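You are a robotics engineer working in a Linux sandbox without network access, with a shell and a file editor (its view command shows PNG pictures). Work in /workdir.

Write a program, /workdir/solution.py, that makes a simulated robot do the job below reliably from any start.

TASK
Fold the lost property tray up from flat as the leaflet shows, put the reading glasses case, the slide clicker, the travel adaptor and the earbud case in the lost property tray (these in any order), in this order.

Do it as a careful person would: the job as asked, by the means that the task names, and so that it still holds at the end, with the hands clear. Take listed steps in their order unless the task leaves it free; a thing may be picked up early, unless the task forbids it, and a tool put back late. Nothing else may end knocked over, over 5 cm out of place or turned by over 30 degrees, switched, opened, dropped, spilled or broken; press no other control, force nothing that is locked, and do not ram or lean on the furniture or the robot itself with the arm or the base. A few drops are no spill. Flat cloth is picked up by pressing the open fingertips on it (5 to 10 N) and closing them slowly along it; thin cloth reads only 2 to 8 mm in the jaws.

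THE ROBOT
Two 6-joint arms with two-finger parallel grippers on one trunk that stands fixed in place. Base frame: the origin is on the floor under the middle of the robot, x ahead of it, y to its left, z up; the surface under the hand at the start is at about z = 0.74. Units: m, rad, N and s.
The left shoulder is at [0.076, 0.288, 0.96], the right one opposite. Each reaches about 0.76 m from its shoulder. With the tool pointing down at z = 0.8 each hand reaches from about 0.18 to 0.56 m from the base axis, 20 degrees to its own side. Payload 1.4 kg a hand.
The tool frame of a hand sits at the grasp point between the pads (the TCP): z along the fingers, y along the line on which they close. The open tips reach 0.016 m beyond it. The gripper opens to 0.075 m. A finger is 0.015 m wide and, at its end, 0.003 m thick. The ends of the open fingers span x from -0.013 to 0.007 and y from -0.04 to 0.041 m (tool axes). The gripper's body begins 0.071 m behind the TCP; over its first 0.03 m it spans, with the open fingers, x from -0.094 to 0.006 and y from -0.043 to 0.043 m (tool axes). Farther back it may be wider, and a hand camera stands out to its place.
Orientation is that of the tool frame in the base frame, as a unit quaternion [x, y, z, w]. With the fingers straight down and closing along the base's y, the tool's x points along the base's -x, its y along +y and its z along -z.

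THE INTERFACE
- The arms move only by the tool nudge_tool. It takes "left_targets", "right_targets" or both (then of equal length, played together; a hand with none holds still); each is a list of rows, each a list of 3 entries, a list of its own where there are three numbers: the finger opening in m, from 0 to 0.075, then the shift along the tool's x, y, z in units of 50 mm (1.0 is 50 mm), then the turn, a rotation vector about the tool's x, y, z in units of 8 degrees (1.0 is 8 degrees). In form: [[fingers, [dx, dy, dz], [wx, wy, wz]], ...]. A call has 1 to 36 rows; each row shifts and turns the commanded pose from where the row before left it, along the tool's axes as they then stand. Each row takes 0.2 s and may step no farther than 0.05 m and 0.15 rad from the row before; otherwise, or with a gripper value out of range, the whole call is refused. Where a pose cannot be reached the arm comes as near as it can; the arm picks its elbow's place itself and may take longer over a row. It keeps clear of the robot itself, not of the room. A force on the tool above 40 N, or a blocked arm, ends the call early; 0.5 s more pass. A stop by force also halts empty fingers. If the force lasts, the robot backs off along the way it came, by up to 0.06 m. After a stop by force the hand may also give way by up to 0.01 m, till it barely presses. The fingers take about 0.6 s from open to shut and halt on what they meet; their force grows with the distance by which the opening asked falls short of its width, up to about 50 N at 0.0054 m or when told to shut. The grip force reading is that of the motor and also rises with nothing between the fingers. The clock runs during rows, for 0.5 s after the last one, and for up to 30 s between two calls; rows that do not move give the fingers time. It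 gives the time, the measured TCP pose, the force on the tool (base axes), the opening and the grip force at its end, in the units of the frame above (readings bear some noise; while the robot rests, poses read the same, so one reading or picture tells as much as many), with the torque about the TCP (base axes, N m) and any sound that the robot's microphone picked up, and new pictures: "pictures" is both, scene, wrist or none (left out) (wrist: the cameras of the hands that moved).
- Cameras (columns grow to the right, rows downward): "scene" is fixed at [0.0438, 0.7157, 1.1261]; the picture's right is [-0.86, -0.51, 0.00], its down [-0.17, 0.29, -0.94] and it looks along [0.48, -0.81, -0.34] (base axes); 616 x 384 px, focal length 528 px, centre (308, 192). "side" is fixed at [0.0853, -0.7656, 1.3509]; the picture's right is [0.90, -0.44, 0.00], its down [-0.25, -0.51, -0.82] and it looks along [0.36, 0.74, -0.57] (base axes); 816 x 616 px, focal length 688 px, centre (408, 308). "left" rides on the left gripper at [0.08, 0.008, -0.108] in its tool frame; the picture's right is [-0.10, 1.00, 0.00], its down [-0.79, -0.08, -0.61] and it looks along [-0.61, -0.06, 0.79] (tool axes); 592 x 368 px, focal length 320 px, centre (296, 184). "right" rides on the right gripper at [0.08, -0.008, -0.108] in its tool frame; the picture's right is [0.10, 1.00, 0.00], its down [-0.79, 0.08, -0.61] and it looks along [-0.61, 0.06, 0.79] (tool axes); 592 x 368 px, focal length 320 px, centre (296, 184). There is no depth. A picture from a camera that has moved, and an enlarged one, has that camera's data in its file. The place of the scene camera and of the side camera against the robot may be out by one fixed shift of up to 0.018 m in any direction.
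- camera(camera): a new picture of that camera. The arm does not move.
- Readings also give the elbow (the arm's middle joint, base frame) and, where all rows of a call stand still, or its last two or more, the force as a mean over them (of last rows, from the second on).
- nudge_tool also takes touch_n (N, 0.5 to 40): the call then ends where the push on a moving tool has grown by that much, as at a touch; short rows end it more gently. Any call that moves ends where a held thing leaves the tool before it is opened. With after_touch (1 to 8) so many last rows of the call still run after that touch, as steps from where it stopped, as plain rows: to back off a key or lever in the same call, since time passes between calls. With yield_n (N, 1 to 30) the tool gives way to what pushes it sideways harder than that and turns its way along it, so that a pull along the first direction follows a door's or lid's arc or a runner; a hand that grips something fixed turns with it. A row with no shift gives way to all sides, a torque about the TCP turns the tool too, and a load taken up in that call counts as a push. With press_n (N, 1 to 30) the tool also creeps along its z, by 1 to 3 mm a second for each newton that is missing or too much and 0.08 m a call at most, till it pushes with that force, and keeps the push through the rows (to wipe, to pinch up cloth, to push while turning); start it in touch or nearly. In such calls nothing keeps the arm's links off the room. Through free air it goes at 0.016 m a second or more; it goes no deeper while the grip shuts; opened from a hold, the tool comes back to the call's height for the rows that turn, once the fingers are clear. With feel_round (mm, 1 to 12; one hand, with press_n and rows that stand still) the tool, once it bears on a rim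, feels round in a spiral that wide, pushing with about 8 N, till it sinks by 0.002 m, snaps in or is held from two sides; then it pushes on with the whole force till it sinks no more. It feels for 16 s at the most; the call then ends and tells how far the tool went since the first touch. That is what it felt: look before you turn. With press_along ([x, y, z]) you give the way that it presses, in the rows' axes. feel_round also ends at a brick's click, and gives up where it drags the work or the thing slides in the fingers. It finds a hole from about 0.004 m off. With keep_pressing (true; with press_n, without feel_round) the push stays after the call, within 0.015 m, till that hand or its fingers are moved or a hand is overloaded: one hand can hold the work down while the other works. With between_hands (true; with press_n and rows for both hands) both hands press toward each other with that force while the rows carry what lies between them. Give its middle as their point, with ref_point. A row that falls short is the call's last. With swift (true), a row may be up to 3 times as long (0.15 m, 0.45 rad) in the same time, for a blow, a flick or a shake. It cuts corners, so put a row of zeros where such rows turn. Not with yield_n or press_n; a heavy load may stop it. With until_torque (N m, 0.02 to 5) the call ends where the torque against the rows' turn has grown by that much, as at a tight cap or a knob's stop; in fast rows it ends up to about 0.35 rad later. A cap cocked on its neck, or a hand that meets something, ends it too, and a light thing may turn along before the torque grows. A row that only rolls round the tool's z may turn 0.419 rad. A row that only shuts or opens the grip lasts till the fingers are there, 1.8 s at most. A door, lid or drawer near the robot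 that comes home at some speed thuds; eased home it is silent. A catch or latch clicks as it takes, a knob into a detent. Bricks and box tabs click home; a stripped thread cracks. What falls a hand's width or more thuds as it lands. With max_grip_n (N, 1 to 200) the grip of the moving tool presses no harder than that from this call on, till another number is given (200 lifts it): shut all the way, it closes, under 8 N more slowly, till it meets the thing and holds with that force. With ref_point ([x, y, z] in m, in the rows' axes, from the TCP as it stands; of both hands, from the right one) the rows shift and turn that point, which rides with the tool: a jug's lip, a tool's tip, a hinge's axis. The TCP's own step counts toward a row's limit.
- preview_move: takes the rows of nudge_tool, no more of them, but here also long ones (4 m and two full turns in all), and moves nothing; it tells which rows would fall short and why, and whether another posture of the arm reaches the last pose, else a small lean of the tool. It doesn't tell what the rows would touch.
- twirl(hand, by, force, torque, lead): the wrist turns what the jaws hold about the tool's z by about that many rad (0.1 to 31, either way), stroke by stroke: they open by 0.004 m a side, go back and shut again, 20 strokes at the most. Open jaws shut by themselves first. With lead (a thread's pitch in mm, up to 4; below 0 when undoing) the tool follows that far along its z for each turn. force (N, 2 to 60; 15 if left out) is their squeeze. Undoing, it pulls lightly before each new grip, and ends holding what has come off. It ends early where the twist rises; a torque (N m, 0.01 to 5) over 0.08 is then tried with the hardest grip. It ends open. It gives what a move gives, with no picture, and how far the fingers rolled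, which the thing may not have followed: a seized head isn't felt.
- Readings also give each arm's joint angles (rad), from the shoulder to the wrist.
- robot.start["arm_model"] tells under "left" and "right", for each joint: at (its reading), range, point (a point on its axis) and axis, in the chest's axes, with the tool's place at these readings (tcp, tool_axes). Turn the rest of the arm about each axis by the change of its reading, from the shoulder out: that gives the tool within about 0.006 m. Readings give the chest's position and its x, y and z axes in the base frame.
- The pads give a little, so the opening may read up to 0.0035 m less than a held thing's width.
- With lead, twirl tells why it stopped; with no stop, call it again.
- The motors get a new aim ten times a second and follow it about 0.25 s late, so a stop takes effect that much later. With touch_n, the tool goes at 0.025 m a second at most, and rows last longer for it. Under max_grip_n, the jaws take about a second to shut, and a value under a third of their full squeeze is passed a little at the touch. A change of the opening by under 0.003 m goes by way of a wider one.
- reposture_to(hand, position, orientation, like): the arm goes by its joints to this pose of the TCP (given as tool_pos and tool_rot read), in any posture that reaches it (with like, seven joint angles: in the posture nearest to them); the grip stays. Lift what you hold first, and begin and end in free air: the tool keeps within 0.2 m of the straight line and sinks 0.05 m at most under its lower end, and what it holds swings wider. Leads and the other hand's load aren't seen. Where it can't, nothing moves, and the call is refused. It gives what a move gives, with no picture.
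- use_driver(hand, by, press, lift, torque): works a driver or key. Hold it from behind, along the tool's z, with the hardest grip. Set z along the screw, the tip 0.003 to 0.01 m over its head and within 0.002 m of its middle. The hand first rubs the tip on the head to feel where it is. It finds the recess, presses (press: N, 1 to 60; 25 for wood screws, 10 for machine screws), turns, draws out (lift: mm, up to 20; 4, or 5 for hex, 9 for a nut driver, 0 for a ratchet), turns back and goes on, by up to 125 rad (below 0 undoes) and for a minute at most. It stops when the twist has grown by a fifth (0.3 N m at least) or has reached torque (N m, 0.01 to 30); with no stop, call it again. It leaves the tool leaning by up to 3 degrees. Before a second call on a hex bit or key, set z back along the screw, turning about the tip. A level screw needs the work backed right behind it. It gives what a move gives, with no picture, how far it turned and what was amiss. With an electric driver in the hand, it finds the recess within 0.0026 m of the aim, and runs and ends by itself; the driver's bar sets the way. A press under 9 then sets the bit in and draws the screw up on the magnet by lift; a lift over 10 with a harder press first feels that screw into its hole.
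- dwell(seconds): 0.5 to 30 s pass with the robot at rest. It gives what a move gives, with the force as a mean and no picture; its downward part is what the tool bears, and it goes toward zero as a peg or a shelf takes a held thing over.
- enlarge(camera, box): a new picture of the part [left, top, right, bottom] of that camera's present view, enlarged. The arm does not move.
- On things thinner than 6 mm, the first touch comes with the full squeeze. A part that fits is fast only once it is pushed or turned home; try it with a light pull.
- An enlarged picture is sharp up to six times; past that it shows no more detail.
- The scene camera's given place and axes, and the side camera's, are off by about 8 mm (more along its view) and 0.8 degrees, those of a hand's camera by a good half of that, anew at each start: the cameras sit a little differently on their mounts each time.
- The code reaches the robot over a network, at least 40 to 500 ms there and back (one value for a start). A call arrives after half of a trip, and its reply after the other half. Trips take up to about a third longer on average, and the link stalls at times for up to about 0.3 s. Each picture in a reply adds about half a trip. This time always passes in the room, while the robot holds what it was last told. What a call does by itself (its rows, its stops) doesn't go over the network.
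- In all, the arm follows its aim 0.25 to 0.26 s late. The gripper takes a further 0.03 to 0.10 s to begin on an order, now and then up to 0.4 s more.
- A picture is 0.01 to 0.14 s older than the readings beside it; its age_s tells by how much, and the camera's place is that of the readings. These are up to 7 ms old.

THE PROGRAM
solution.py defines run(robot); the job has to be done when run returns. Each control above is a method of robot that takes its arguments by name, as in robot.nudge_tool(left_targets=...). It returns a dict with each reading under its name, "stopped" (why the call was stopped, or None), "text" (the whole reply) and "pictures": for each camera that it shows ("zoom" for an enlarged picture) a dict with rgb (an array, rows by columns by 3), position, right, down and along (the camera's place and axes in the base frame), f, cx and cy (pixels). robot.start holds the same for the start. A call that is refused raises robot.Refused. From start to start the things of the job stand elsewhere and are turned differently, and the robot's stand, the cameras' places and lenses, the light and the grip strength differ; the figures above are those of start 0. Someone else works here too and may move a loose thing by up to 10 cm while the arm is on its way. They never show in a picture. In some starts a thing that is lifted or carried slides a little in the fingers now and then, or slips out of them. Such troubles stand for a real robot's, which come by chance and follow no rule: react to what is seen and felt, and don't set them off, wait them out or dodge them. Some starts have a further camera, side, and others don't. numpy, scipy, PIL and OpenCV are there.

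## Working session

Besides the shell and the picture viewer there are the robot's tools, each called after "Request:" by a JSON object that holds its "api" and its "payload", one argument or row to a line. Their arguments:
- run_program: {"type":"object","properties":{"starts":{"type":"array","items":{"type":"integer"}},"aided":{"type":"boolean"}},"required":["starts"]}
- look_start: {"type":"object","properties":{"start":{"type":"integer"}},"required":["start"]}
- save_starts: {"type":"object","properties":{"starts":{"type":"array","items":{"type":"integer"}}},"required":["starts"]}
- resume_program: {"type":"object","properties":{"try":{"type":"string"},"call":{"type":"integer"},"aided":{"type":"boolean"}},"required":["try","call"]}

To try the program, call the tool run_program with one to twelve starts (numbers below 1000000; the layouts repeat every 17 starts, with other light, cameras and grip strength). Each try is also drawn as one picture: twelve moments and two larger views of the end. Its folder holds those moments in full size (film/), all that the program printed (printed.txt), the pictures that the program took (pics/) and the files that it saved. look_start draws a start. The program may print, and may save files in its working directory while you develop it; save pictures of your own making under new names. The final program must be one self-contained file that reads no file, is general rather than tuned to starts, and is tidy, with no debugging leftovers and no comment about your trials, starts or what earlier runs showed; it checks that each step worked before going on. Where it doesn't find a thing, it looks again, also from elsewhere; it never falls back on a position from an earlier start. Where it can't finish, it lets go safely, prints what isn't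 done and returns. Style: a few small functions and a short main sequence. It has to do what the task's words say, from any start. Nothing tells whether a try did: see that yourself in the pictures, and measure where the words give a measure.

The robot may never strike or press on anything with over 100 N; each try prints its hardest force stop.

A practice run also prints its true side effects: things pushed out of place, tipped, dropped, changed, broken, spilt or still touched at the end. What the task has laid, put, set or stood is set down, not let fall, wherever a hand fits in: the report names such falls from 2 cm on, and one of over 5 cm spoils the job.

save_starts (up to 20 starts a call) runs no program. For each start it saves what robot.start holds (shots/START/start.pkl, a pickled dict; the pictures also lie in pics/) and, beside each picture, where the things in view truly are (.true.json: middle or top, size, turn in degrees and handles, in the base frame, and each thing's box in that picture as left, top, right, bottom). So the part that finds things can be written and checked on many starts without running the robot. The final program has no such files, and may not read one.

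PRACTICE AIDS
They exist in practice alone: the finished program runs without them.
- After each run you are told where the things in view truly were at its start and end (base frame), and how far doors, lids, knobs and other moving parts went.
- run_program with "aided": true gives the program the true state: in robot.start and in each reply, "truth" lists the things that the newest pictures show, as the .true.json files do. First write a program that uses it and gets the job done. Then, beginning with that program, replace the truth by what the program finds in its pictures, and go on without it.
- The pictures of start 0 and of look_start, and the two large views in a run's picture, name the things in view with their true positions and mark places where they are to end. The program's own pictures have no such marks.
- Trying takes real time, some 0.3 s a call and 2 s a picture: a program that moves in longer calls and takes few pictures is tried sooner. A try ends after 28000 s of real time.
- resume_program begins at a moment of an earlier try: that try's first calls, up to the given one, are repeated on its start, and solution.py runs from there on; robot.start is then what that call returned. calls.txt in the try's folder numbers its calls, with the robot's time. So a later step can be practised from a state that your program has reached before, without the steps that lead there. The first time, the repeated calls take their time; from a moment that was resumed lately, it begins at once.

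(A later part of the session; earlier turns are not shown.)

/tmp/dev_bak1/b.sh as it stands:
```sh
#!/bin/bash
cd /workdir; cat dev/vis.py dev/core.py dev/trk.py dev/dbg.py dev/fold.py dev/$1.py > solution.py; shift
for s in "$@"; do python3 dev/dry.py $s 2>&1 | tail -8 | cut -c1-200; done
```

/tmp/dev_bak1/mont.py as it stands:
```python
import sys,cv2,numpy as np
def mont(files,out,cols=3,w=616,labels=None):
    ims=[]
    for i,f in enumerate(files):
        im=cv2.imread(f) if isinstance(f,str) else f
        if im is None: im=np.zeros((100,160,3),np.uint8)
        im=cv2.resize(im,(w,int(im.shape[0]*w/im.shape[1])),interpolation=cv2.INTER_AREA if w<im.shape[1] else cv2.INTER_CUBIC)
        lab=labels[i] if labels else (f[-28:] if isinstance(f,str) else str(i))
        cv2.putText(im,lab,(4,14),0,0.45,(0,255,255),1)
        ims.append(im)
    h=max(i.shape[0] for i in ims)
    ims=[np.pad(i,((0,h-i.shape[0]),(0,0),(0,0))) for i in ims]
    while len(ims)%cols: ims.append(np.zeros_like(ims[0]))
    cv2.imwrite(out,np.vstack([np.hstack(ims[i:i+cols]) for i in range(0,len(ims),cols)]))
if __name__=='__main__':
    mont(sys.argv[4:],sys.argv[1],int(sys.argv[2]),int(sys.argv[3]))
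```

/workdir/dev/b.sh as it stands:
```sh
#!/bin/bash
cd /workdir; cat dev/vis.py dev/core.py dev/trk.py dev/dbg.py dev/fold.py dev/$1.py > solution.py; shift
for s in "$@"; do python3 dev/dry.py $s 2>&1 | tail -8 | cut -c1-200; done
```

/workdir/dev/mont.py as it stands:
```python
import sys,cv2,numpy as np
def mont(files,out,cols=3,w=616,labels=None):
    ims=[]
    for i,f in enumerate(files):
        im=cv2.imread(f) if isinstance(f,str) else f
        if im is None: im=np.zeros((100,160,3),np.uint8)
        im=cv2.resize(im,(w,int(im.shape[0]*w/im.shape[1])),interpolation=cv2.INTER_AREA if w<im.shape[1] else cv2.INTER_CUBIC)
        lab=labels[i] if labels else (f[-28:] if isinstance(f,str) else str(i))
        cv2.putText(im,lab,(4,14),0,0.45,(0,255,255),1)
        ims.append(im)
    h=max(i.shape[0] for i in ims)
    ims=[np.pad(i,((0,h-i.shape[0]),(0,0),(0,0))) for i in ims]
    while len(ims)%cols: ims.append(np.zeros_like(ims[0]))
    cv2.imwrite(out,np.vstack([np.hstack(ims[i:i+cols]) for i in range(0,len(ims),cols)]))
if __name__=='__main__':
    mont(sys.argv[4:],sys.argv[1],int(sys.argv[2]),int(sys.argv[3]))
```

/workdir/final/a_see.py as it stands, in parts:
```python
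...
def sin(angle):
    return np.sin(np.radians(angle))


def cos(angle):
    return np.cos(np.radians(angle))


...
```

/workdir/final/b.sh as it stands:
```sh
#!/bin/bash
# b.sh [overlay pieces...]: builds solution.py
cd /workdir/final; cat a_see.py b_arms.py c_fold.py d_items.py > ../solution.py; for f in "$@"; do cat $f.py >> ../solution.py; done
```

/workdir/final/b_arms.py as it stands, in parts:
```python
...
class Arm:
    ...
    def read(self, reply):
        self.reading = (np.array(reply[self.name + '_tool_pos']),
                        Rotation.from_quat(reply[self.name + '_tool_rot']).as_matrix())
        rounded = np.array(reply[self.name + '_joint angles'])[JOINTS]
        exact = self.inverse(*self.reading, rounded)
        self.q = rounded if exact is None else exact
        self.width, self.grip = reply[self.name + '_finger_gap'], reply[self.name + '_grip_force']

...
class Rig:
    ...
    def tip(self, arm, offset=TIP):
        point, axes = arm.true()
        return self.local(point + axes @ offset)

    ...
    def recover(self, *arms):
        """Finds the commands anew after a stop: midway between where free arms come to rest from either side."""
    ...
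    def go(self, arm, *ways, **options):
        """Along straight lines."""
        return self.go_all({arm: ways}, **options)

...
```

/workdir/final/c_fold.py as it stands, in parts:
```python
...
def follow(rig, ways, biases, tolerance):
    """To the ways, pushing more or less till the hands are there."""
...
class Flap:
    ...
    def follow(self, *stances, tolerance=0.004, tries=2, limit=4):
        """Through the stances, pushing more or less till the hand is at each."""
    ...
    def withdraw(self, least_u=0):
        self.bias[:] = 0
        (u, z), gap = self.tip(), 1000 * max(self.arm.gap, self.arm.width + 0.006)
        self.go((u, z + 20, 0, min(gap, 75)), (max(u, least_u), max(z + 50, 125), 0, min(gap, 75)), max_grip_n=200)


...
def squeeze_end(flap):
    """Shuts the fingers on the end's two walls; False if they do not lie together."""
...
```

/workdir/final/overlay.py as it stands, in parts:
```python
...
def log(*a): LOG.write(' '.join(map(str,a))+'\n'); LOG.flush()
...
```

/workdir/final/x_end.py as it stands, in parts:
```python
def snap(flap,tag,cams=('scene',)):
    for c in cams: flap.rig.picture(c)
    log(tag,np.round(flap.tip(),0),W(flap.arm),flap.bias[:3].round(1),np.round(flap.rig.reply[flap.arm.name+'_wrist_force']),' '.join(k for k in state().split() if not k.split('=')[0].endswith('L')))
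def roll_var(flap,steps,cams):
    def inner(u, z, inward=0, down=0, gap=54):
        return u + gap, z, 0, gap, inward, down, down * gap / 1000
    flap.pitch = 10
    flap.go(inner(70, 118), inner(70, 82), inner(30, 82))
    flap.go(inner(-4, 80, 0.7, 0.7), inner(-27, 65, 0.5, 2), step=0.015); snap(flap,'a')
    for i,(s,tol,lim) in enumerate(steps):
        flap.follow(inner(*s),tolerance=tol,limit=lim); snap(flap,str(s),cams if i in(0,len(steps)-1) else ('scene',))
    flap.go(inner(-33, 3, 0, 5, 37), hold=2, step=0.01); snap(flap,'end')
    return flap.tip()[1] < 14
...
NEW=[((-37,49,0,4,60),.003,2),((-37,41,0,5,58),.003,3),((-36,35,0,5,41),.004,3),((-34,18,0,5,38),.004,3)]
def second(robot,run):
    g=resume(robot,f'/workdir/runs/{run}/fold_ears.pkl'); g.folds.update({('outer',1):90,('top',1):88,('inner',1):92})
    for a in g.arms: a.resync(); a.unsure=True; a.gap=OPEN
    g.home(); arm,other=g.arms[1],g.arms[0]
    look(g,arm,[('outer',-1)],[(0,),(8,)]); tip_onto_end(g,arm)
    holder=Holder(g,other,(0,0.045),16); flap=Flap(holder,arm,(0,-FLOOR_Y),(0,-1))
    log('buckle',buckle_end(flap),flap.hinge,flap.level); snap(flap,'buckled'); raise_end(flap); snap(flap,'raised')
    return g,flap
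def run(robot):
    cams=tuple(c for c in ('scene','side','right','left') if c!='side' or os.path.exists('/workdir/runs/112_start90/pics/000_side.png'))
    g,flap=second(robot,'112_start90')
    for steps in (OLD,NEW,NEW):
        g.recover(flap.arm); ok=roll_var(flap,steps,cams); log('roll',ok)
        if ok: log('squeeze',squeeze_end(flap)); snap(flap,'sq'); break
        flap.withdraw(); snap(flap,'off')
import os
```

```bash
cd /workdir/runs/113_start90; python3 /workdir/dev/mont.py /tmp/m.png 3 620 pics/488_scene.png pics/493_scene.png pics/496_scene.png pics/497_side.png pics/498_right.png pics/499_left.png; cat /workdir/final/b_arms.py
```

```text
# ---------------------------------------------------------------- the arms

JOINTS = [0, 1, 3, 4, 5, 6]
STIFFNESS = np.array([76, 76, 76, 10.5, 10.5, 11])       # of the motors, N m per rad
SAG = np.radians([0, 0.1, 0.05, 0.75, 1.0, 0])           # unseen bend per N m of the arm's weight
FLEX = np.radians([0.1, 0.1, 0.05, 0.75, 1.0, 0.5])      # unseen bend per N m of outside load
NO_LOAD = np.zeros(6)
WIGGLE = np.array([0.02, 0.02, -0.02, 0.03, 0.03, 0.03])

# A true tool pose, the finger opening (None keeps it) and the force and torque to exert there.
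Way = namedtuple('Way', 'point axes gap load', defaults=(None, NO_LOAD))


def tool_axes(yaw=0, lean_x=0, lean_y=0):
    """Fingers down with the camera looking along yaw, then leant so that they point along x and y."""
    return rot(np.radians([lean_y, -lean_x, 0])) @ rot_z(yaw) @ DOWN


class Arm:
    """Kinematics of one soft arm: what it is told, what it reads and where its tool truly is."""

    def __init__(self, name, start):
        model, chest = start['arm_model'][name], np.array(start['chest position'])
        self.name, self.side = name, 1 if name == 'left' else -1
        self.rest = np.array(model['at'])[JOINTS]
        self.low, self.high = np.array(model['range'])[JOINTS].T
        self.pivots = np.array(model['point'])[JOINTS] + chest
        self.hinges = [axis / norm(axis) for axis in np.array(model['axis'])[JOINTS]]
        self.tool = np.array(model['tcp']) + chest, Rotation.from_matrix(np.array(model['tool_axes']).T).as_matrix()
        self.errors = np.zeros(12)                       # joint offsets, then the camera's shift and turn
        self.tint = self.blind = None
        self.read(start)
        self.gap, self.unsure = min(OPEN, self.width), False
        self.resync()

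    def forward(self, q):
        """Tool point and axes, and each joint's point and axis."""
        turn, shift, pivots, hinges = np.eye(3), np.zeros(3), [], []
        for pivot, hinge, angle in zip(self.pivots, self.hinges, q - self.rest):
            pivots.append(turn @ pivot + shift)
            hinges.append(turn @ hinge)
            joint = rot(hinge * angle)
            turn, shift = turn @ joint, shift + turn @ (pivot - joint @ pivot)
        return turn @ self.tool[0] + shift, turn @ self.tool[1], np.array(pivots), np.array(hinges)

    def jacobian(self, q):
        point, _, pivots, hinges = self.forward(q)
        return np.vstack([np.cross(hinges, point - pivots).T, hinges.T])

    def offset(self, point, axes, q, weight):
        """The step from the tool at q to a pose, and its Jacobian, with turns weighted."""
        here, turned, pivots, hinges = self.forward(q)
        return (np.r_[point - here, weight * rotvec(axes @ turned.T)],
                np.vstack([np.cross(hinges, here - pivots).T, weight * hinges.T]))

    def inverse(self, point, axes, q):
        for _ in range(30):
            miss, jac = self.offset(point, axes, q, 0.2)
            if norm(miss) < 1e-5:
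                return q
            step = np.linalg.solve(jac.T @ jac + 1e-5 * np.eye(6), jac.T @ miss)
            q = q + step * min(1, 0.4 / np.abs(step).max())
        return None

    def sag(self, q):
        point, axes, pivots, hinges = self.forward(q)
        torque = np.zeros(6)
        for middle, mass, n in (((pivots[1] + pivots[2]) / 2, 1.4, 2), ((pivots[2] + pivots[3]) / 2, 1.0, 3),
                                (pivots[4], 0.8, 4), (point + axes @ [-0.044, 0, -0.11], 0.9, 6)):
            torque[:n] += (hinges[:n] * np.cross(middle - pivots[:n], -9.8 * mass * UP)).sum(1)
        return SAG * torque

    def read(self, reply):
        self.reading = (np.array(reply[self.name + '_tool_pos']),
                        Rotation.from_quat(reply[self.name + '_tool_rot']).as_matrix())
        rounded = np.array(reply[self.name + '_joint angles'])[JOINTS]
        exact = self.inverse(*self.reading, rounded)
        self.q = rounded if exact is None else exact
        self.width, self.grip = reply[self.name + '_finger_gap'], reply[self.name + '_grip_force']

    def resync(self):
        """After a stop the command starts afresh from the reading."""
        self.command, self.aim, self.trim, self.load = self.reading, self.q, np.zeros(6), NO_LOAD
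        self.goal = self.true()

    def true(self):
        bend = FLEX * STIFFNESS * (self.aim + self.trim - self.q) * self.load.any()
        return self.forward(self.q + self.sag(self.q) + self.errors[:6] - bend)[:2]

    def aim_for(self, q, load):
        """The joint command that brings the arm truly to q while it exerts the load."""
        return q - self.errors[:6] - self.sag(q) + (1 / STIFFNESS + FLEX) * (self.jacobian(q).T @ load)

    def solve(self, way, seed=None, margin=0.02):
        q = self.inverse(way.point, way.axes, self.aim if seed is None else seed)
        if q is None:
            return None
        q = self.aim_for(q, way.load)
        return q if (q > self.low + margin).all() and (q < self.high - margin).all() else None

    def reaches(self, way, margin=0.08, bend=0):
        """Whether a pose leaves every joint a margin, and the elbow bent by so much."""
        q = self.solve(way, self.rest, margin)
        return q is not None and q[2] > bend

    def nearest(self, way, seed):
        """The joint command for a pose, or for one close by if that lies just out of reach."""
        q = self.solve(way, seed)
        if q is not None:
            return q
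        low, high = self.low + 0.06, self.high - 0.06
        q = np.clip(seed + self.errors[:6] + self.sag(seed), low, high)
        for _ in range(40):
            miss, jac = self.offset(way.point, way.axes, q, 0.06)
            pull = jac.T @ miss
            jac[:, (q <= low) & (pull < 0) | (q >= high) & (pull > 0)] = 0
            q = np.clip(q + np.linalg.solve(jac.T @ jac + 3e-4 * np.eye(6), jac.T @ miss), low, high)
        if norm(miss) > 0.025:
            raise Failed(f'the {self.name} hand cannot reach {np.round(way.point, 2)}')
        return np.clip(self.aim_for(q, way.load), self.low + 0.02, self.high - 0.02)

    def line(self, ways, step, turn):
        """Joint commands along straight lines through the ways, and the last of the ways."""
        last, q, path = Way(*self.goal, self.gap, self.load), self.aim, []
        for way in ways:
            way = way._replace(gap=last.gap if way.gap is None else way.gap)
            shift, spin, load = way.point - last.point, rotvec(way.axes @ last.axes.T), way.load - last.load
            n = int(np.ceil(max(1, norm(load) / 3.5, norm(load[3:]) / 0.4, norm(shift) / step, norm(spin) / turn)))
            for f in np.arange(1, n + 1) / n:
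                q = self.nearest(Way(last.point + f * shift, rot(f * spin) @ last.axes, None, last.load + f * load), q)
                path.append((q, way.gap))
            last = way
        return path, last

    def split(self, path):
        """The joint path in steps that fit a row."""
        steps, last, pose = [], self.aim, self.command
        for q, gap in path:
            for n in range(1, 99):
                parts = np.linspace(last, q, n + 1)[1:]
                poses = [pose] + [self.forward(part + self.trim) for part in parts]
                if all(norm(a[0] - b[0]) < 0.045 and norm(rotvec(a[1].T @ b[1])) < 0.14
                       for a, b in zip(poses, poses[1:])):
                    break
            steps += [(part, gap) for part in parts]
            last, pose = q, poses[-1]
        return steps

    def row(self, q, gap):
        point, axes = self.command
        self.command, self.aim, self.gap = self.forward(q + self.trim)[:2], q, gap
        return [float(np.clip(gap, 0, OPEN)), (axes.T @ (self.command[0] - point) / 0.05).round(6).tolist(),
                (rotvec(axes.T @ self.command[1]) / np.radians(8)).round(6).tolist()]

    def lean_into(self, bias, target, before, tolerance, limit):
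        """Adds to `bias` the push that brings the tool to the target; True if it is there already."""
        here = self.true()[0]
        miss = target - here
        if norm(miss) < tolerance:
            return True
        gain = max(0.8, 0.008 / norm(miss)) if norm(here - before) < 0.0015 else 0.8
        jac = self.jacobian(self.q)[:3]
        bias[:3] = np.clip(bias[:3] + gain * np.linalg.solve(jac / STIFFNESS @ jac.T, miss), -limit, limit)
        return False

    def home(self):
        return Way(np.array([0.27, 0.3 * self.side, 0.96]), DOWN, OPEN)


def hand_camera(pic, errors, slack=0):
    """The true tool pose and the true camera of a hand's picture."""
    (point, axes), (place, view) = pic['tool'], camera_of(pic)
    tool = pic['arm'].forward(pic['q'] + errors[:6] + slack)[:2]
    return tool, (tool[0] + tool[1] @ (axes.T @ (place - point) + errors[6:9]),
                  tool[1] @ rot(errors[9:]) @ axes.T @ view)


class Rig:
    """The robot, and what is known so far of the tray, the table and the things."""

    def __init__(self, robot):
        self.robot, self.reply = robot, robot.start
        self.arms = [Arm(name, robot.start) for name in ('left', 'right')]
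        self.pose, self.folds, self.bounds, self.spots = None, {}, None, {}
        self.stops = self.clicks = 0

    def arm_at(self, y):
        return self.arms[int(y < 0)]

    def other(self, arm):
        return self.arm_at(-arm.side)

    def world(self, x, y, z):
        return np.array([*self.pose[:2], TABLE]) + rot_z(self.pose[2]) @ [x, y, z]

    def local(self, point):
        return rot_z(-self.pose[2]) @ (point - [*self.pose[:2], TABLE])

    def tip(self, arm, offset=TIP):
        point, axes = arm.true()
        return self.local(point + axes @ offset)

    def at(self, place, axes, gap, offset=TIP, push=(0, 0, 0), twist=(0, 0, 0)):
        """The way that has the tool's point `offset` at a place and pushes there, all in the tray's frame."""
        tray = rot_z(self.pose[2])
        reach, force = tray @ axes @ offset, tray @ push
        return Way(self.world(*place) - reach, tray @ axes, gap, np.r_[force, tray @ twist + np.cross(reach, force)])

    def play(self, paths, hold=0, pictures='none', **options):
        """Sends joint paths as rows; False if the robot stopped short."""
        paths = {arm: arm.split(path) for arm, path in paths.items()}
        n = max(map(len, paths.values())) + hold
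        rows = {arm.name + '_targets': [arm.row(*step) for step in path + path[-1:] * (n - len(path))]
                for arm, path in paths.items()}
        for i in range(0, n, 36):
            self.reply = self.robot.nudge_tool(**{key: part[i:i + 36] for key, part in rows.items()},
                                               pictures=pictures if i + 36 >= n else 'none', **options)
            self.clicks += str(self.reply.get('heard')).count('click')
            for arm in self.arms:
                arm.read(self.reply)
            if self.reply['stopped'] or any('out of reach' in key or 'short' in key for key in self.reply):
                for arm in self.arms:
                    arm.resync()
                    arm.unsure = True
                self.stops += 1
                return False
        return True

    def recover(self, *arms):
        """Finds the commands anew after a stop: midway between where free arms come to rest from either side."""
        aims, rests = {arm: arm.aim for arm in arms if arm.unsure}, []
        for wiggle in (WIGGLE, -WIGGLE) if aims else ():
            if not self.play({arm: [(np.clip(q + wiggle, arm.low + 0.02, arm.high - 0.02), arm.gap)] * 2
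                              + [(q, arm.gap)] for arm, q in aims.items()}, hold=1):
                return
            rests.append({arm: arm.q for arm in aims})
        for arm in aims:
            arm.aim, arm.trim, arm.unsure = (rests[0][arm] + rests[1][arm]) / 2, np.zeros(6), False
            arm.command = arm.forward(arm.aim)[:2]

    def go_all(self, plans, step=0.03, turn=0.11, **options):
        lines = {arm: arm.line(ways, step, turn) for arm, ways in plans.items()}
        for arm, (_, last) in lines.items():
            arm.goal, arm.load = last[:2], last.load
        return self.play({arm: path for arm, (path, _) in lines.items()}, **options)

    def go(self, arm, *ways, **options):
        """Along straight lines."""
        return self.go_all({arm: ways}, **options)

    def swing_all(self, ways, **options):
        ends = {arm: arm.nearest(way._replace(load=NO_LOAD), arm.aim) for arm, way in ways.items()}
        for arm, way in ways.items():
            arm.goal, arm.trim, arm.load = way[:2], np.zeros(6), NO_LOAD
        paths = {arm: [(ends[arm], way.gap)] for arm, way in ways.items()}
        if any(arm.unsure for arm in ways) and self.play(paths):
            self.recover(*ways)
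        return self.play(paths, **options)

    def swing(self, arm, way, **options):
        """By the joints, through free air."""
        return self.swing_all({arm: way}, **options)

    def home(self, *arms):
        return self.swing_all({arm: arm.home() for arm in arms or self.arms}, max_grip_n=200)

    def rise(self, arm, height, gap=None):
        return self.go(arm, Way(arm.goal[0] + height * UP, arm.goal[1], gap))

    def settle(self, arm, tolerance=0.001):
        """Works off the lag that the joints' friction leaves."""
        for _ in range(3):
            if norm(arm.forward(arm.q)[0] - arm.forward(arm.aim)[0]) <= tolerance:
                return
            arm.trim = np.clip(arm.trim + arm.aim - arm.q, -0.012, 0.012)
            self.play({arm: [(arm.aim, arm.gap)]})

    def picture(self, camera):
        return self.robot.camera(camera=camera)['pictures'][camera]

    def photo(self, arm, way):
        self.swing(arm, way, hold=2, pictures='wrist')
        pic = self.reply.get('pictures', {}).get(arm.name) or self.picture(arm.name)
        pic.update(arm=arm, q=arm.q + arm.sag(arm.q), gap=arm.width, tool=arm.forward(arm.q)[:2])
        (pic['pivot'], _), pic['cam'] = hand_camera(pic, arm.errors)
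        return pic


# ---------------------------------------------------------------- looking

def view(target, distance, yaw, lean):
    """The way whose camera, leant off straight down, has the target in the clear part of its picture."""
    axes = rot_z(yaw) @ rot_y(20 - lean) @ DOWN
    sight = np.array([0.08, 0, -0.108]) + distance * np.array([-sin(20), 0, cos(20)])
    return Way(target - axes @ sight, axes, OPEN)


def safe_view(arm, target, distance, yaw, leans=(10, 20, 30, 40, 50)):
    """A view within reach that keeps the hand off the table, the robot and the leaflet."""
    for way in (view(target, distance - less, yaw, lean) for less in (0, 0.03, 0.06, -0.06, -0.12) for lean in leans):
        if way.point[2] > TABLE + 0.1 and 0.17 < way.point[0] < 0.53 and arm.reaches(way):
            return way
    return arm.home()


def fingertip_pixel(rgb, uv, half=45):
    """The tip of the dark finger near a pixel, or None."""
    left, top = int(uv[0] - half), int(uv[1] - half)
    value = np.float32(rgb[top:top + 2 * half + 15, left:left + 2 * half].max(2))
    value = cv2.resize(value, None, fx=3, fy=3, interpolation=cv2.INTER_LINEAR)
    labels = cv2.connectedComponents((value < 62).astype(np.uint8))[1]
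    if not labels[-1].any():
        return None
    rows, columns = np.nonzero(labels == np.bincount(labels[-1][labels[-1] > 0]).argmax())
    first = rows.min()
    if first < 9 or first > len(value) - 30 or np.ptp(columns[rows < first + 24]) > 45:
        return None
    profile = value[first - 9:first + 15, int(columns[rows < first + 9].mean())]
    row = first - 9 + np.interp(-(profile[0] + profile[-1]) / 2, -np.minimum.accumulate(profile), np.arange(24))
    tip = columns[(rows > row + 3) & (rows < row + 9)]
    return np.array([left + (tip.mean() - 1) / 3, top + (row - 1) / 3]) if len(tip) else None


def fingertip_marks(pics):
    """(picture, tool point, pixel) of the fingertips in one hand's pictures."""
    pic, steady = pics[0], np.percentile([p['rgb'] for p in pics], 65, axis=0)
    for sign in (1, -1):
        tip = np.array([0.0055, sign * (pic['gap'] / 2 + 0.0015), 0.0155])
        uv = fingertip_pixel(steady, project(pic, camera_of(pic), pic['tool'][0] + pic['tool'][1] @ tip))
        if uv is not None:
            yield pic, tip, uv


def gripper_mask(pics):
    """The part of a hand's picture that its open gripper fills."""
    value = np.max([tints(pic['rgb'])[2] for pic in pics], axis=0)
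    labels = cv2.connectedComponents((value < 0.55 * np.median(value[:100])).astype(np.uint8))[1]
    return np.maximum.accumulate(grow(np.isin(labels, labels[-1]) & (labels > 0), 9), axis=0)


def calibrate(rig, pics):
    """Fits the blank's pose with the errors of both arms and their cameras; False if they do not agree."""
    own = {arm: [pic for pic in pics if pic['arm'] is arm] for arm in rig.arms}
    tips = [mark for arm in rig.arms for mark in fingertip_marks(own[arm])]

    def errors(x, arm):
        return x[3:27].reshape(2, 12)[rig.arms.index(arm)]

    def model(x):
        slack = x[27:].reshape(-1, 6) if len(x) > 27 else np.zeros(len(pics))
        return tray_shape(x[:3], {}), [hand_camera(p, errors(x, p['arm']), s)[1] for p, s in zip(pics, slack)]

    def tip_residuals(x):
        seen = [(pic, tip, uv, *hand_camera(pic, errors(x, pic['arm']))) for pic, tip, uv in tips]
        return np.ravel([project(pic, cam, tool[0] + tool[1] @ tip) - uv for pic, tip, uv, tool, cam in seen]) / 0.7

    sigma = np.r_[0.02, 0.02, 4, [0.008, 0.015, 0.015, 0.05, 0.035, 0.035, *[0.005] * 3, *[0.009] * 3] * 2]
    play = np.tile(np.radians([0.15, 0.1, 0.1, 0.3, 0.3, 0.25]), len(pics))
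    prior = np.r_[rig.pose, np.zeros(24 + len(play))]
    x = fit(pics, model, prior[:27], sigma, (45, 45, 30, 20, 12), extra=tip_residuals)[0]
    x, agreeing = fit(pics, model, np.r_[x, 0 * play], np.r_[sigma, play], (8, 4), prior, tip_residuals)
    shape, cams = model(x)
    if agreeing < 0.7 * sum(len(visible_edges(pic, cam, shape)[0]) for pic, cam in zip(pics, cams)) or agreeing < 500:
        return False
    rig.pose = x[:3]
    for arm in rig.arms:
        card = [np.dstack(tints(pic['rgb'])[:2])[(silhouette(pic, cam, shape) > 0) & classify(pic).card]
                for pic, cam in zip(pics, cams) if pic['arm'] is arm]
        arm.errors, arm.tint = errors(x, arm), np.median(np.concatenate(card), axis=0)
        arm.blind, arm.goal = gripper_mask(own[arm]), arm.true()
    return True


def survey(rig):
    """Finds the blank, and calibrates both hands on it."""
    pics = list(rig.robot.start['pictures'].values())
    for _ in range(4):
        rig.pose, pics = rough_pose(pics, {}), []
        rig.home()
        for arm in rig.arms:
            for x, y, distance, yaw in ((0, 0.13, 0.34, -5), (0, 0.05, 0.33, -45), (0, 0.1, 0.3, -85),
                                        (-0.03, 0.17, 0.26, -45), (0.04, 0.17, 0.26, 10)):
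                pics.append(rig.photo(arm, safe_view(arm, rig.world(x, y * arm.side, 0), distance, yaw * arm.side)))
            rig.home(arm)
        if calibrate(rig, pics):
            return
        pics = [rig.picture(camera) for camera in rig.robot.start['pictures']]
    raise Failed('the blank was not found')


def overview(rig, arm, x=0):
    ways = (view(rig.world(x, 0.15 * arm.side, 0.02), distance, rig.pose[2] + yaw * arm.side, lean)
            for distance, lean in ((0.31, 45), (0.29, 38), (0.27, 30), (0.24, 22)) for yaw in (-90, -75, -60, -40))
    return rig.photo(arm, next(filter(arm.reaches, ways), arm.home()))


def side_views(rig, arm, turn=0):
    """Pictures of the table on one hand's side, so spread that what the fingers hide in one shows in another."""
    views = ((0.25, 0.2, 0), (0.4, 0.35, -40), (0.55, 0.35, -20), (0.55, 0.35, 40), (0.4, 0.35, 40), (0.3, 0.48, 0))
    pics = [rig.photo(arm, safe_view(arm, np.array([x, y * arm.side, TABLE]), 0.38, (yaw + turn) * arm.side,
                                     (0, 10, 20, 30))) for x, y, yaw in views]
    rig.home(arm)
    return pics


def observe(rig, pics, free=(), guesses=((),), doubt=0.07):
    """Updates the tray's pose and the free creases; where the tray is not as expected, it is sought anew."""
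    def best(pose, reaches):
        return min((fit_tray(pics, pose, {**rig.folds, **dict(zip(free, guess))}, free, reaches) for guess in guesses),
                   key=lambda found: found[0])

    fits, arm = [best(rig.pose, (30, 18, 9, 4))], pics[-1]['arm']
    if fits[0][0] > doubt:
        fits.append(best(rough_pose(pics, rig.folds), (45, 30, 18, 9, 4)))
    if min(found[0] for found in fits) > doubt + 0.2:
        rig.pose = rough_pose(side_views(rig, arm) + side_views(rig, rig.other(arm)), rig.folds)
        pics = [overview(rig, arm)]
        fits.append(best(rig.pose, (45, 30, 18, 9, 4)))
    miss, rig.pose, rig.folds = min(fits, key=lambda found: found[0])
    if miss > doubt + 0.3:
        raise Failed('the tray is not to be seen')


def look(rig, arm, free=(), guesses=((),)):
    observe(rig, [overview(rig, arm)], free, guesses)
    rig.home(arm)
```

View /tmp/m.png

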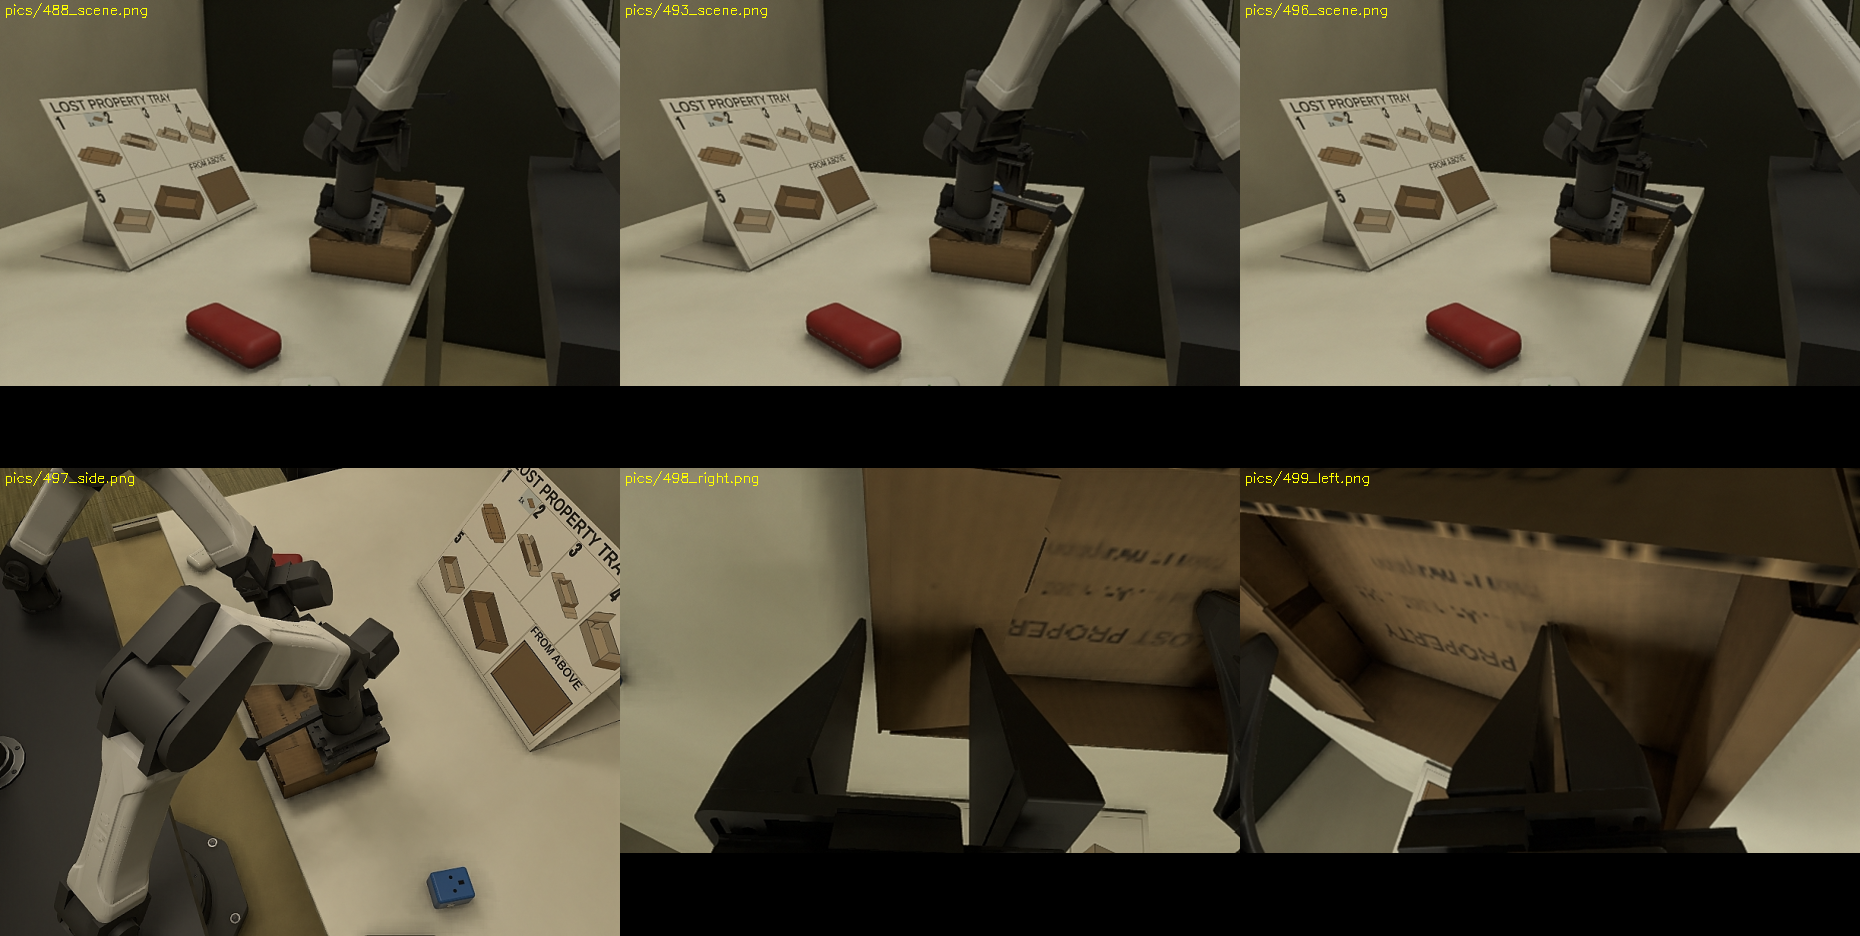

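```bash
cd /workdir/runs; for s in 90 78 95; do ls 112_start$s/film; tail -45 112_start$s/calls.txt | cut -c1-170 | head -0; done; grep -n "" 112_start90/calls.txt | sed -n 400,465p | cut -c1-150
```

```text
00_0s.png
01_40s.png
02_64s.png
03_110s.png
04_158s.png
05_219s.png
06_273s.png
07_376s.png
08_536s.png
09_669s.png
10_743s.png
11_832s.png
00_0s.png
01_37s.png
02_63s.png
03_111s.png
04_140s.png
05_196s.png
06_247s.png
07_345s.png
08_446s.png
09_594s.png
10_697s.png
11_807s.png
00_0s.png
01_35s.png
02_58s.png
03_101s.png
04_143s.png
05_179s.png
06_250s.png
07_309s.png
08_438s.png
09_570s.png
10_632s.png
11_735s.png
400:400 737.1 s nudge_tool
401:401 740.1 s nudge_tool
402:402 741.5 s nudge_tool
403:403 743.3 s nudge_tool
404:404 746.1 s nudge_tool
405:405 748.6 s nudge_tool
406:406 749.8 s nudge_tool
407:407 751.0 s nudge_tool
408:408 753.2 s nudge_tool
409:409 754.5 s nudge_tool
410:410 755.7 s nudge_tool
411:411 757.1 s nudge_tool
412:412 760.1 s nudge_tool
413:413 761.1 s nudge_tool
414:414 763.0 s nudge_tool
415:415 765.2 s nudge_tool
416:416 766.5 s nudge_tool
417:417 768.1 s nudge_tool
418:418 769.4 s nudge_tool
419:419 770.4 s nudge_tool
420:420 771.9 s nudge_tool
421:421 774.4 s nudge_tool
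422:422 776.0 s nudge_tool
423:423 777.4 s nudge_tool
424:424 778.8 s nudge_tool
425:425 780.2 s nudge_tool
426:426 781.2 s nudge_tool
427:427 782.0 s nudge_tool
428:428 783.2 s nudge_tool
429:429 784.0 s nudge_tool
430:430 785.6 s nudge_tool
431:431 787.6 s nudge_tool
432:432 789.2 s nudge_tool
433:433 790.2 s nudge_tool
434:434 791.0 s nudge_tool
435:435 791.8 s nudge_tool
436:436 792.9 s nudge_tool
437:437 793.9 s nudge_tool
438:438 794.7 s nudge_tool
439:439 796.1 s nudge_tool
440:440 797.7 s nudge_tool
441:441 799.9 s nudge_tool
442:442 801.5 s nudge_tool
443:443 802.5 s nudge_tool
444:444 803.3 s nudge_tool
445:445 804.6 s nudge_tool
446:446 805.4 s nudge_tool
447:447 806.4 s nudge_tool
448:448 807.2 s nudge_tool
449:449 808.6 s nudge_tool
450:450 810.2 s nudge_tool
451:451 812.4 s nudge_tool
452:452 814.0 s nudge_tool
453:453 815.1 s nudge_tool
454:454 816.0 s nudge_tool
455:455 816.9 s nudge_tool
456:456 817.7 s nudge_tool
457:457 818.6 s nudge_tool
458:458 819.5 s nudge_tool
459:459 820.9 s nudge_tool
460:460 822.5 s nudge_tool
461:461 824.7 s nudge_tool
462:462 826.1 s nudge_tool
463:463 828.3 s nudge_tool
464:464 829.7 s nudge_tool
465:465 830.5 s nudge_tool
```

```bash
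cd /workdir/final; python3 - <<'E'
s=open('x_end.py').read()
i=s.index('def roll_var'); j=s.index('def second')
new='''def roll_var(flap,steps,full=True):
    def inner(u, z, inward=0, down=0, gap=54, lean=0):
        return u + gap * cos(lean), z - gap * sin(lean), lean, gap, inward, down, down * gap / 1000
    flap.pitch = 10
    flap.go(inner(70, 118), inner(70, 82), inner(30, 82))
    flap.go(inner(-4, 80, 0.7, 0.7), inner(-27, 65, 0.5, 2), step=0.015); snap(flap,'a')
    for i,(s,tol,lim) in enumerate(steps):
        flap.follow(inner(*s),tolerance=tol,limit=lim); snap(flap,str(s),('scene','right') if i==0 else ('scene',))
    if not full: return False
    flap.go(inner(-33, 3, 0, 5, 37), hold=2, step=0.01); snap(flap,'end',('scene','right'))
    return flap.tip()[1] < 14
BAD=[((-37,49,0,4,37),.003,2),((-36,35,0,5,37),.004,3),((-34,18,0,5,37),.004,3)]
NEW=[((-29,54,0,3,62,10),.003,2),((-34,49,0,4,45,10),.003,2),((-36,35,0,5,41),.004,3),((-34,18,0,5,38),.004,3)]
'''
k=s.index('def run')
run='''def run(robot):
    g,flap=second(robot,'112_start90')
    for steps,full in ((NEW[:2],False),(BAD,True),(BAD,True),(NEW,True),(NEW,True)):
        g.recover(flap.arm); ok=roll_var(flap,steps,full); log('roll',ok)
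        if ok: log('squeeze',squeeze_end(flap)); snap(flap,'sq'); break
        flap.withdraw(); snap(flap,'off')
'''
open('x_end.py','w').write(s[:i]+new+s[j:k]+run)
E
./b.sh overlay x_end
```

```text
(no output)
```

Request:
{"api": "resume_program", "payload": {
  "try": "112_start90",
  "call": 398,
  "aided": true
}}

```text
start 90: the program ran to its end; ended at 863 s after 131 calls; force stops 1, the hardest at 40 N; side effects: lost tray is still touched; picture: runs/114_start90/film.png
truly, at the start (base frame, m): lost property tray middle [0.52, -0.026, 0.741], turned -111.0 degrees; reading glasses case middle [0.489, 0.335, 0.756], turned -113.0 degrees; lost property tray inside top [0.524, -0.028, 0.743], turned -111.0 degrees; slide clicker middle [0.529, -0.332, 0.75], turned 32.0 degrees; travel adaptor middle [0.383, -0.288, 0.759], turned -9.0 degrees; earbud case middle [0.363, 0.217, 0.752], turned -16.0 degrees; lost property tray front wall middle [0.423, 0.01, 0.741], turned to 0.0 degrees (shut 90.0, open 0.0); lost property tray right front ear middle [0.37, -0.135, 0.741], turned to 0.0 degrees (shut 90.0, open 0.0); lost property tray left front ear middle [0.479, 0.154, 0.741], turned to 0.0 degrees (shut 90.0, open 0.0); lost property tray right outer wall middle [0.467, -0.167, 0.741], turned to 0.0 degrees (shut 90.0, open 0.0); lost property tray right wall top middle [0.457, -0.195, 0.741], turned to 0.0 degrees (shut 90.0, open 0.0); lost property tray right inner wall middle [0.447, -0.222, 0.741], turned to 0.0 degrees (shut 90.0, open 0.0); lost property tray left outer wall middle [0.573, 0.114, 0.741], turned to 0.0 degrees (shut 90.0, open 0.0); lost property tray left wall top middle [0.583, 0.142, 0.741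], turned to 0.0 degrees (shut 90.0, open 0.0); lost property tray left inner wall middle [0.593, 0.17, 0.741], turned to 0.0 degrees (shut 90.0, open 0.0); lost property tray back wall middle [0.617, -0.062, 0.741], turned to 0.0 degrees (shut 90.0, open 0.0)
truly, at the end (base frame, m): lost property tray middle [0.405, -0.019, 0.741], turned -90.0 degrees; reading glasses case middle [0.489, 0.335, 0.756], turned -113.0 degrees; lost property tray inside top [0.409, -0.019, 0.743], turned -90.0 degrees; slide clicker middle [0.392, -0.42, 0.75], turned 68.0 degrees; travel adaptor middle [0.492, -0.375, 0.759], turned -102.0 degrees; earbud case middle [0.364, 0.414, 0.752], turned 24.0 degrees; lost property tray left inner wall middle [0.406, 0.097, 0.769], turned to 90.1 degrees (shut 90.0, open 0.0); lost property tray left outer wall middle [0.406, 0.104, 0.768], turned to 89.5 degrees (shut 90.0, open 0.0); lost property tray left wall top middle [0.406, 0.101, 0.795], turned to 89.2 degrees (shut 90.0, open 0.0); lost property tray right inner wall middle [0.404, -0.175, 0.803], turned to 24.2 degrees (shut 90.0, open 0.0); lost property tray front wall middle [0.328, -0.019, 0.768], turned to 88.9 degrees (shut 90.0, open 0.0); lost property tray back wall middle [0.482, -0.02, 0.768], turned to 89.0 degrees (shut 90.0, open 0.0); lost property tray right wall top middle [0.404, -0.186, 0.776], turned to 55.8 degrees (shut 90.0, open 0.0); lost property tray right front ear middle [0.362, -0.142, 0.767], turned to 84.8 degrees (shut 90.0, open 0.0); lost property tray right back ear middle [0.447, -0.142, 0.767], turned to 85.0 degrees (shut 90.0, open 0.0); lost property tray right outer wall middle [0.404, -0.164, 0.757], turned to 35.3 degrees (shut 90.0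, open 0.0)
truly, parts that move: lost property tray front wall turns from 90 (shut) to 0 (open) degrees: 0 at the start, 0 to 89.9 on the way, 88.9 at the end; lost property tray right front ear turns from 90 (shut) to 0 (open) degrees: 0 at the start, 0 to 142.1 on the way, 84.8 at the end; lost property tray left front ear turns from 90 (shut) to 0 (open) degrees: 0 at the start, 0 to 89.6 on the way, 89.6 at the end; lost property tray right outer wall turns from 90 (shut) to 0 (open) degrees: 0 at the start, 0 to 72 on the way, 35.3 at the end; lost property tray right wall top turns from 90 (shut) to 0 (open) degrees: 0 at the start, -0.1 to 102.4 on the way, 55.8 at the end; lost property tray right inner wall turns from 90 (shut) to 0 (open) degrees: 0 at the start, -0.2 to 48.3 on the way, 24.2 at the end; lost property tray left outer wall turns from 90 (shut) to 0 (open) degrees: 0 at the start, 0 to 89.5 on the way, 89.5 at the end; lost property tray left wall top turns from 90 (shut) to 0 (open) degrees: 0 at the start, 0 to 89.6 on the way, 89.2 at the end
```

```bash
cd /workdir/runs/114_start90; cut -c1-200 log.txt; ls pics/*right.png
```

```text
buckle True [ 0.    -0.117  0.   ] 2.173609210146643
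buckled [95. 21.] 36 [0. 0. 0.] [-8.  4.  1.] F=86 N=89 eFR=76 eNR=78 oR=7 tR=52 |-8,3,1
  STOP 371 the force on the tool passed its limit at 40   raise_end:1296<second:1807
raised [ 64. 119.] 70 [0. 0. 0.] [-0. -1. -3.] F=85 N=85 eFR=87 eNR=79 oR=69 tR=52 |-9,13,0
a [30. 66.] 54 [0. 0. 0.] [-4. -2.  2.] F=85 N=85 eFR=85 eNR=85 iR=7 oR=58 tR=97 |-9,13,0
(-29, 54, 0, 3, 62, 10) [26. 48.] 62 [ 1.1 -1.3 -2. ] [5. 1. 6.] F=85 N=85 eFR=93 eNR=93 iR=10 oR=68 tR=96 |-9,13,0
(-34, 49, 0, 4, 45, 10) [14. 50.] 46 [ 2.  2. -2.] [-3. -3.  9.] F=86 N=86 eFR=90 eNR=90 iR=15 oR=66 tR=94 |-9,13,0
roll False
off [ 16. 123.] 53 [0. 0. 0.] [-1. -0. -4.] F=86 N=86 eFR=81 eNR=81 iR=3 oR=35 tR=54 |-9,13,0
a [31. 65.] 54 [0. 0. 0.] [-3. -2.  2.] F=86 N=86 eFR=85 eNR=85 iR=8 oR=57 tR=96 |-9,13,0
(-37, 49, 0, 4, 37) [10. 61.] 37 [ 1.5  2.  -2. ] [-5. -7. 10.] F=86 N=86 eFR=99 eNR=99 iR=12 oR=58 tR=99 |-9,13,0
(-36, 35, 0, 5, 37) [ 8. 60.] 37 [ 3.  3. -3.] [-9. -8. 18.] F=86 N=86 eFR=117 eNR=117 iR=16 oR=62 tR=95 |-9,13,1
(-34, 18, 0, 5, 37) [ 5. 58.] 37 [ 3.  3. -3.] [-3. -5. 27.] F=87 N=87 eFR=130 eNR=130 iR=34 oR=65 tR=80 |-9,13,1
end [ 6. 56.] 37 [ 3.  3. -3.] [-6. -4. 32.] F=87 N=87 eFR=132 eNR=132 iR=32 oR=65 tR=82 |-9,13,1
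roll False
off [  9. 123.] 43 [0. 0. 0.] [-2. -2. -3.] F=87 N=87 eFR=82 eNR=82 iR=15 oR=35 tR=56 |-9,13,1
a [32. 65.] 53 [0. 0. 0.] [-3. -1.  1.] F=87 N=87 eFR=85 eNR=85 iR=21 oR=52 tR=87 |-9,13,1
(-37, 49, 0, 4, 37) [15. 61.] 36 [ 1.1  2.  -2. ] [ 1. -4. 11.] F=87 N=87 eFR=100 eNR=100 iR=25 oR=51 tR=91 |-9,13,1
(-36, 35, 0, 5, 37) [13. 61.] 36 [ 3.  3. -3.] [-4. -6. 19.] F=87 N=87 eFR=114 eNR=114 iR=29 oR=53 tR=88 |-9,13,1
(-34, 18, 0, 5, 37) [10. 60.] 36 [ 3.  3. -3.] [-4. -5. 26.] F=88 N=88 eFR=130 eNR=130 iR=33 oR=56 tR=84 |-8,13,1
end [ 9. 56.] 36 [ 3.  3. -3.] [-6. -7. 32.] F=88 N=88 eFR=142 eNR=142 iR=34 oR=58 tR=82 |-8,13,1
roll False
off [ 13. 124.] 42 [0. 0. 0.] [-0.  0. -4.] F=88 N=88 eFR=84 eNR=84 iR=16 oR=35 tR=56 |-8,13,1
a [31. 66.] 54 [0. 0. 0.] [-3. -3.  1.] F=88 N=88 eFR=86 eNR=86 iR=22 oR=52 tR=86 |-8,13,1
(-29, 54, 0, 3, 62, 10) [33. 48.] 62 [ 0.8  2.  -2. ] [-0. -1.  9.] F=88 N=88 eFR=87 eNR=87 iR=28 oR=55 tR=87 |-8,13,1
(-34, 49, 0, 4, 45, 10) [18. 51.] 45 [ 2.  2. -2.] [-10.  -6.  11.] F=88 N=88 eFR=91 eNR=91 iR=27 oR=57 tR=88 |-8,13,1
(-36, 35, 0, 5, 41) [15. 60.] 41 [ 3.  3. -3.] [-5. -6. 18.] F=88 N=88 eFR=97 eNR=98 iR=34 oR=58 tR=81 |-8,13,1
(-34, 18, 0, 5, 38) [ 9. 59.] 38 [ 3.  3. -3.] [-4. -5. 25.] F=88 N=88 eFR=118 eNR=118 iR=43 oR=63 tR=73 |-8,13,1
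end [ 7. 56.] 37 [ 3.  3. -3.] [-3. -6. 34.] F=88 N=88 eFR=124 eNR=124 iR=40 oR=63 tR=76 |-8,14,1
roll False
off [ 12. 122.] 43 [0. 0. 0.] [-5. -2. -3.] F=89 N=88 eFR=84 eNR=84 iR=20 oR=35 tR=56 |-8,14,1
a [31. 64.] 54 [0. 0. 0.] [-4. -2.  1.] F=88 N=88 eFR=86 eNR=86 iR=28 oR=52 tR=83 |-8,14,1
(-29, 54, 0, 3, 62, 10) [33. 48.] 62 [ 1.8  2.  -2. ] [-1. -2.  9.] F=88 N=88 eFR=87 eNR=87 iR=34 oR=55 tR=82 |-8,14,1
(-34, 49, 0, 4, 45, 10) [19. 52.] 45 [ 2.  2. -2.] [ 4. -4. 12.] F=88 N=88 eFR=92 eNR=92 iR=34 oR=54 tR=82 |-8,14,1
(-36, 35, 0, 5, 41) [13. 60.] 40 [ 3.  3. -3.] [-10. -10.  18.] F=88 N=88 eFR=105 eNR=105 iR=40 oR=57 tR=77 |-8,14,1
(-34, 18, 0, 5, 38) [ 9. 59.] 38 [ 3.  3. -3.] [-6. -6. 27.] F=89 N=89 eFR=120 eNR=120 iR=47 oR=60 tR=71 |-8,14,1
end [ 7. 56.] 37 [ 3.  3. -3.] [-4. -4. 33.] F=89 N=89 eFR=130 eNR=130 iR=48 oR=61 tR=70 |-8,14,1
roll False
off [ 10. 123.] 43 [0. 0. 0.] [-1. -0. -2.] F=89 N=89 eFR=85 eNR=85 iR=24 oR=35 tR=56 |-8,14,1
pics/454_right.png
pics/498_right.png
pics/510_right.png
pics/519_right.png
pics/528_right.png
pics/537_right.png
pics/546_right.png
pics/558_right.png
pics/567_right.png
pics/579_right.png
```

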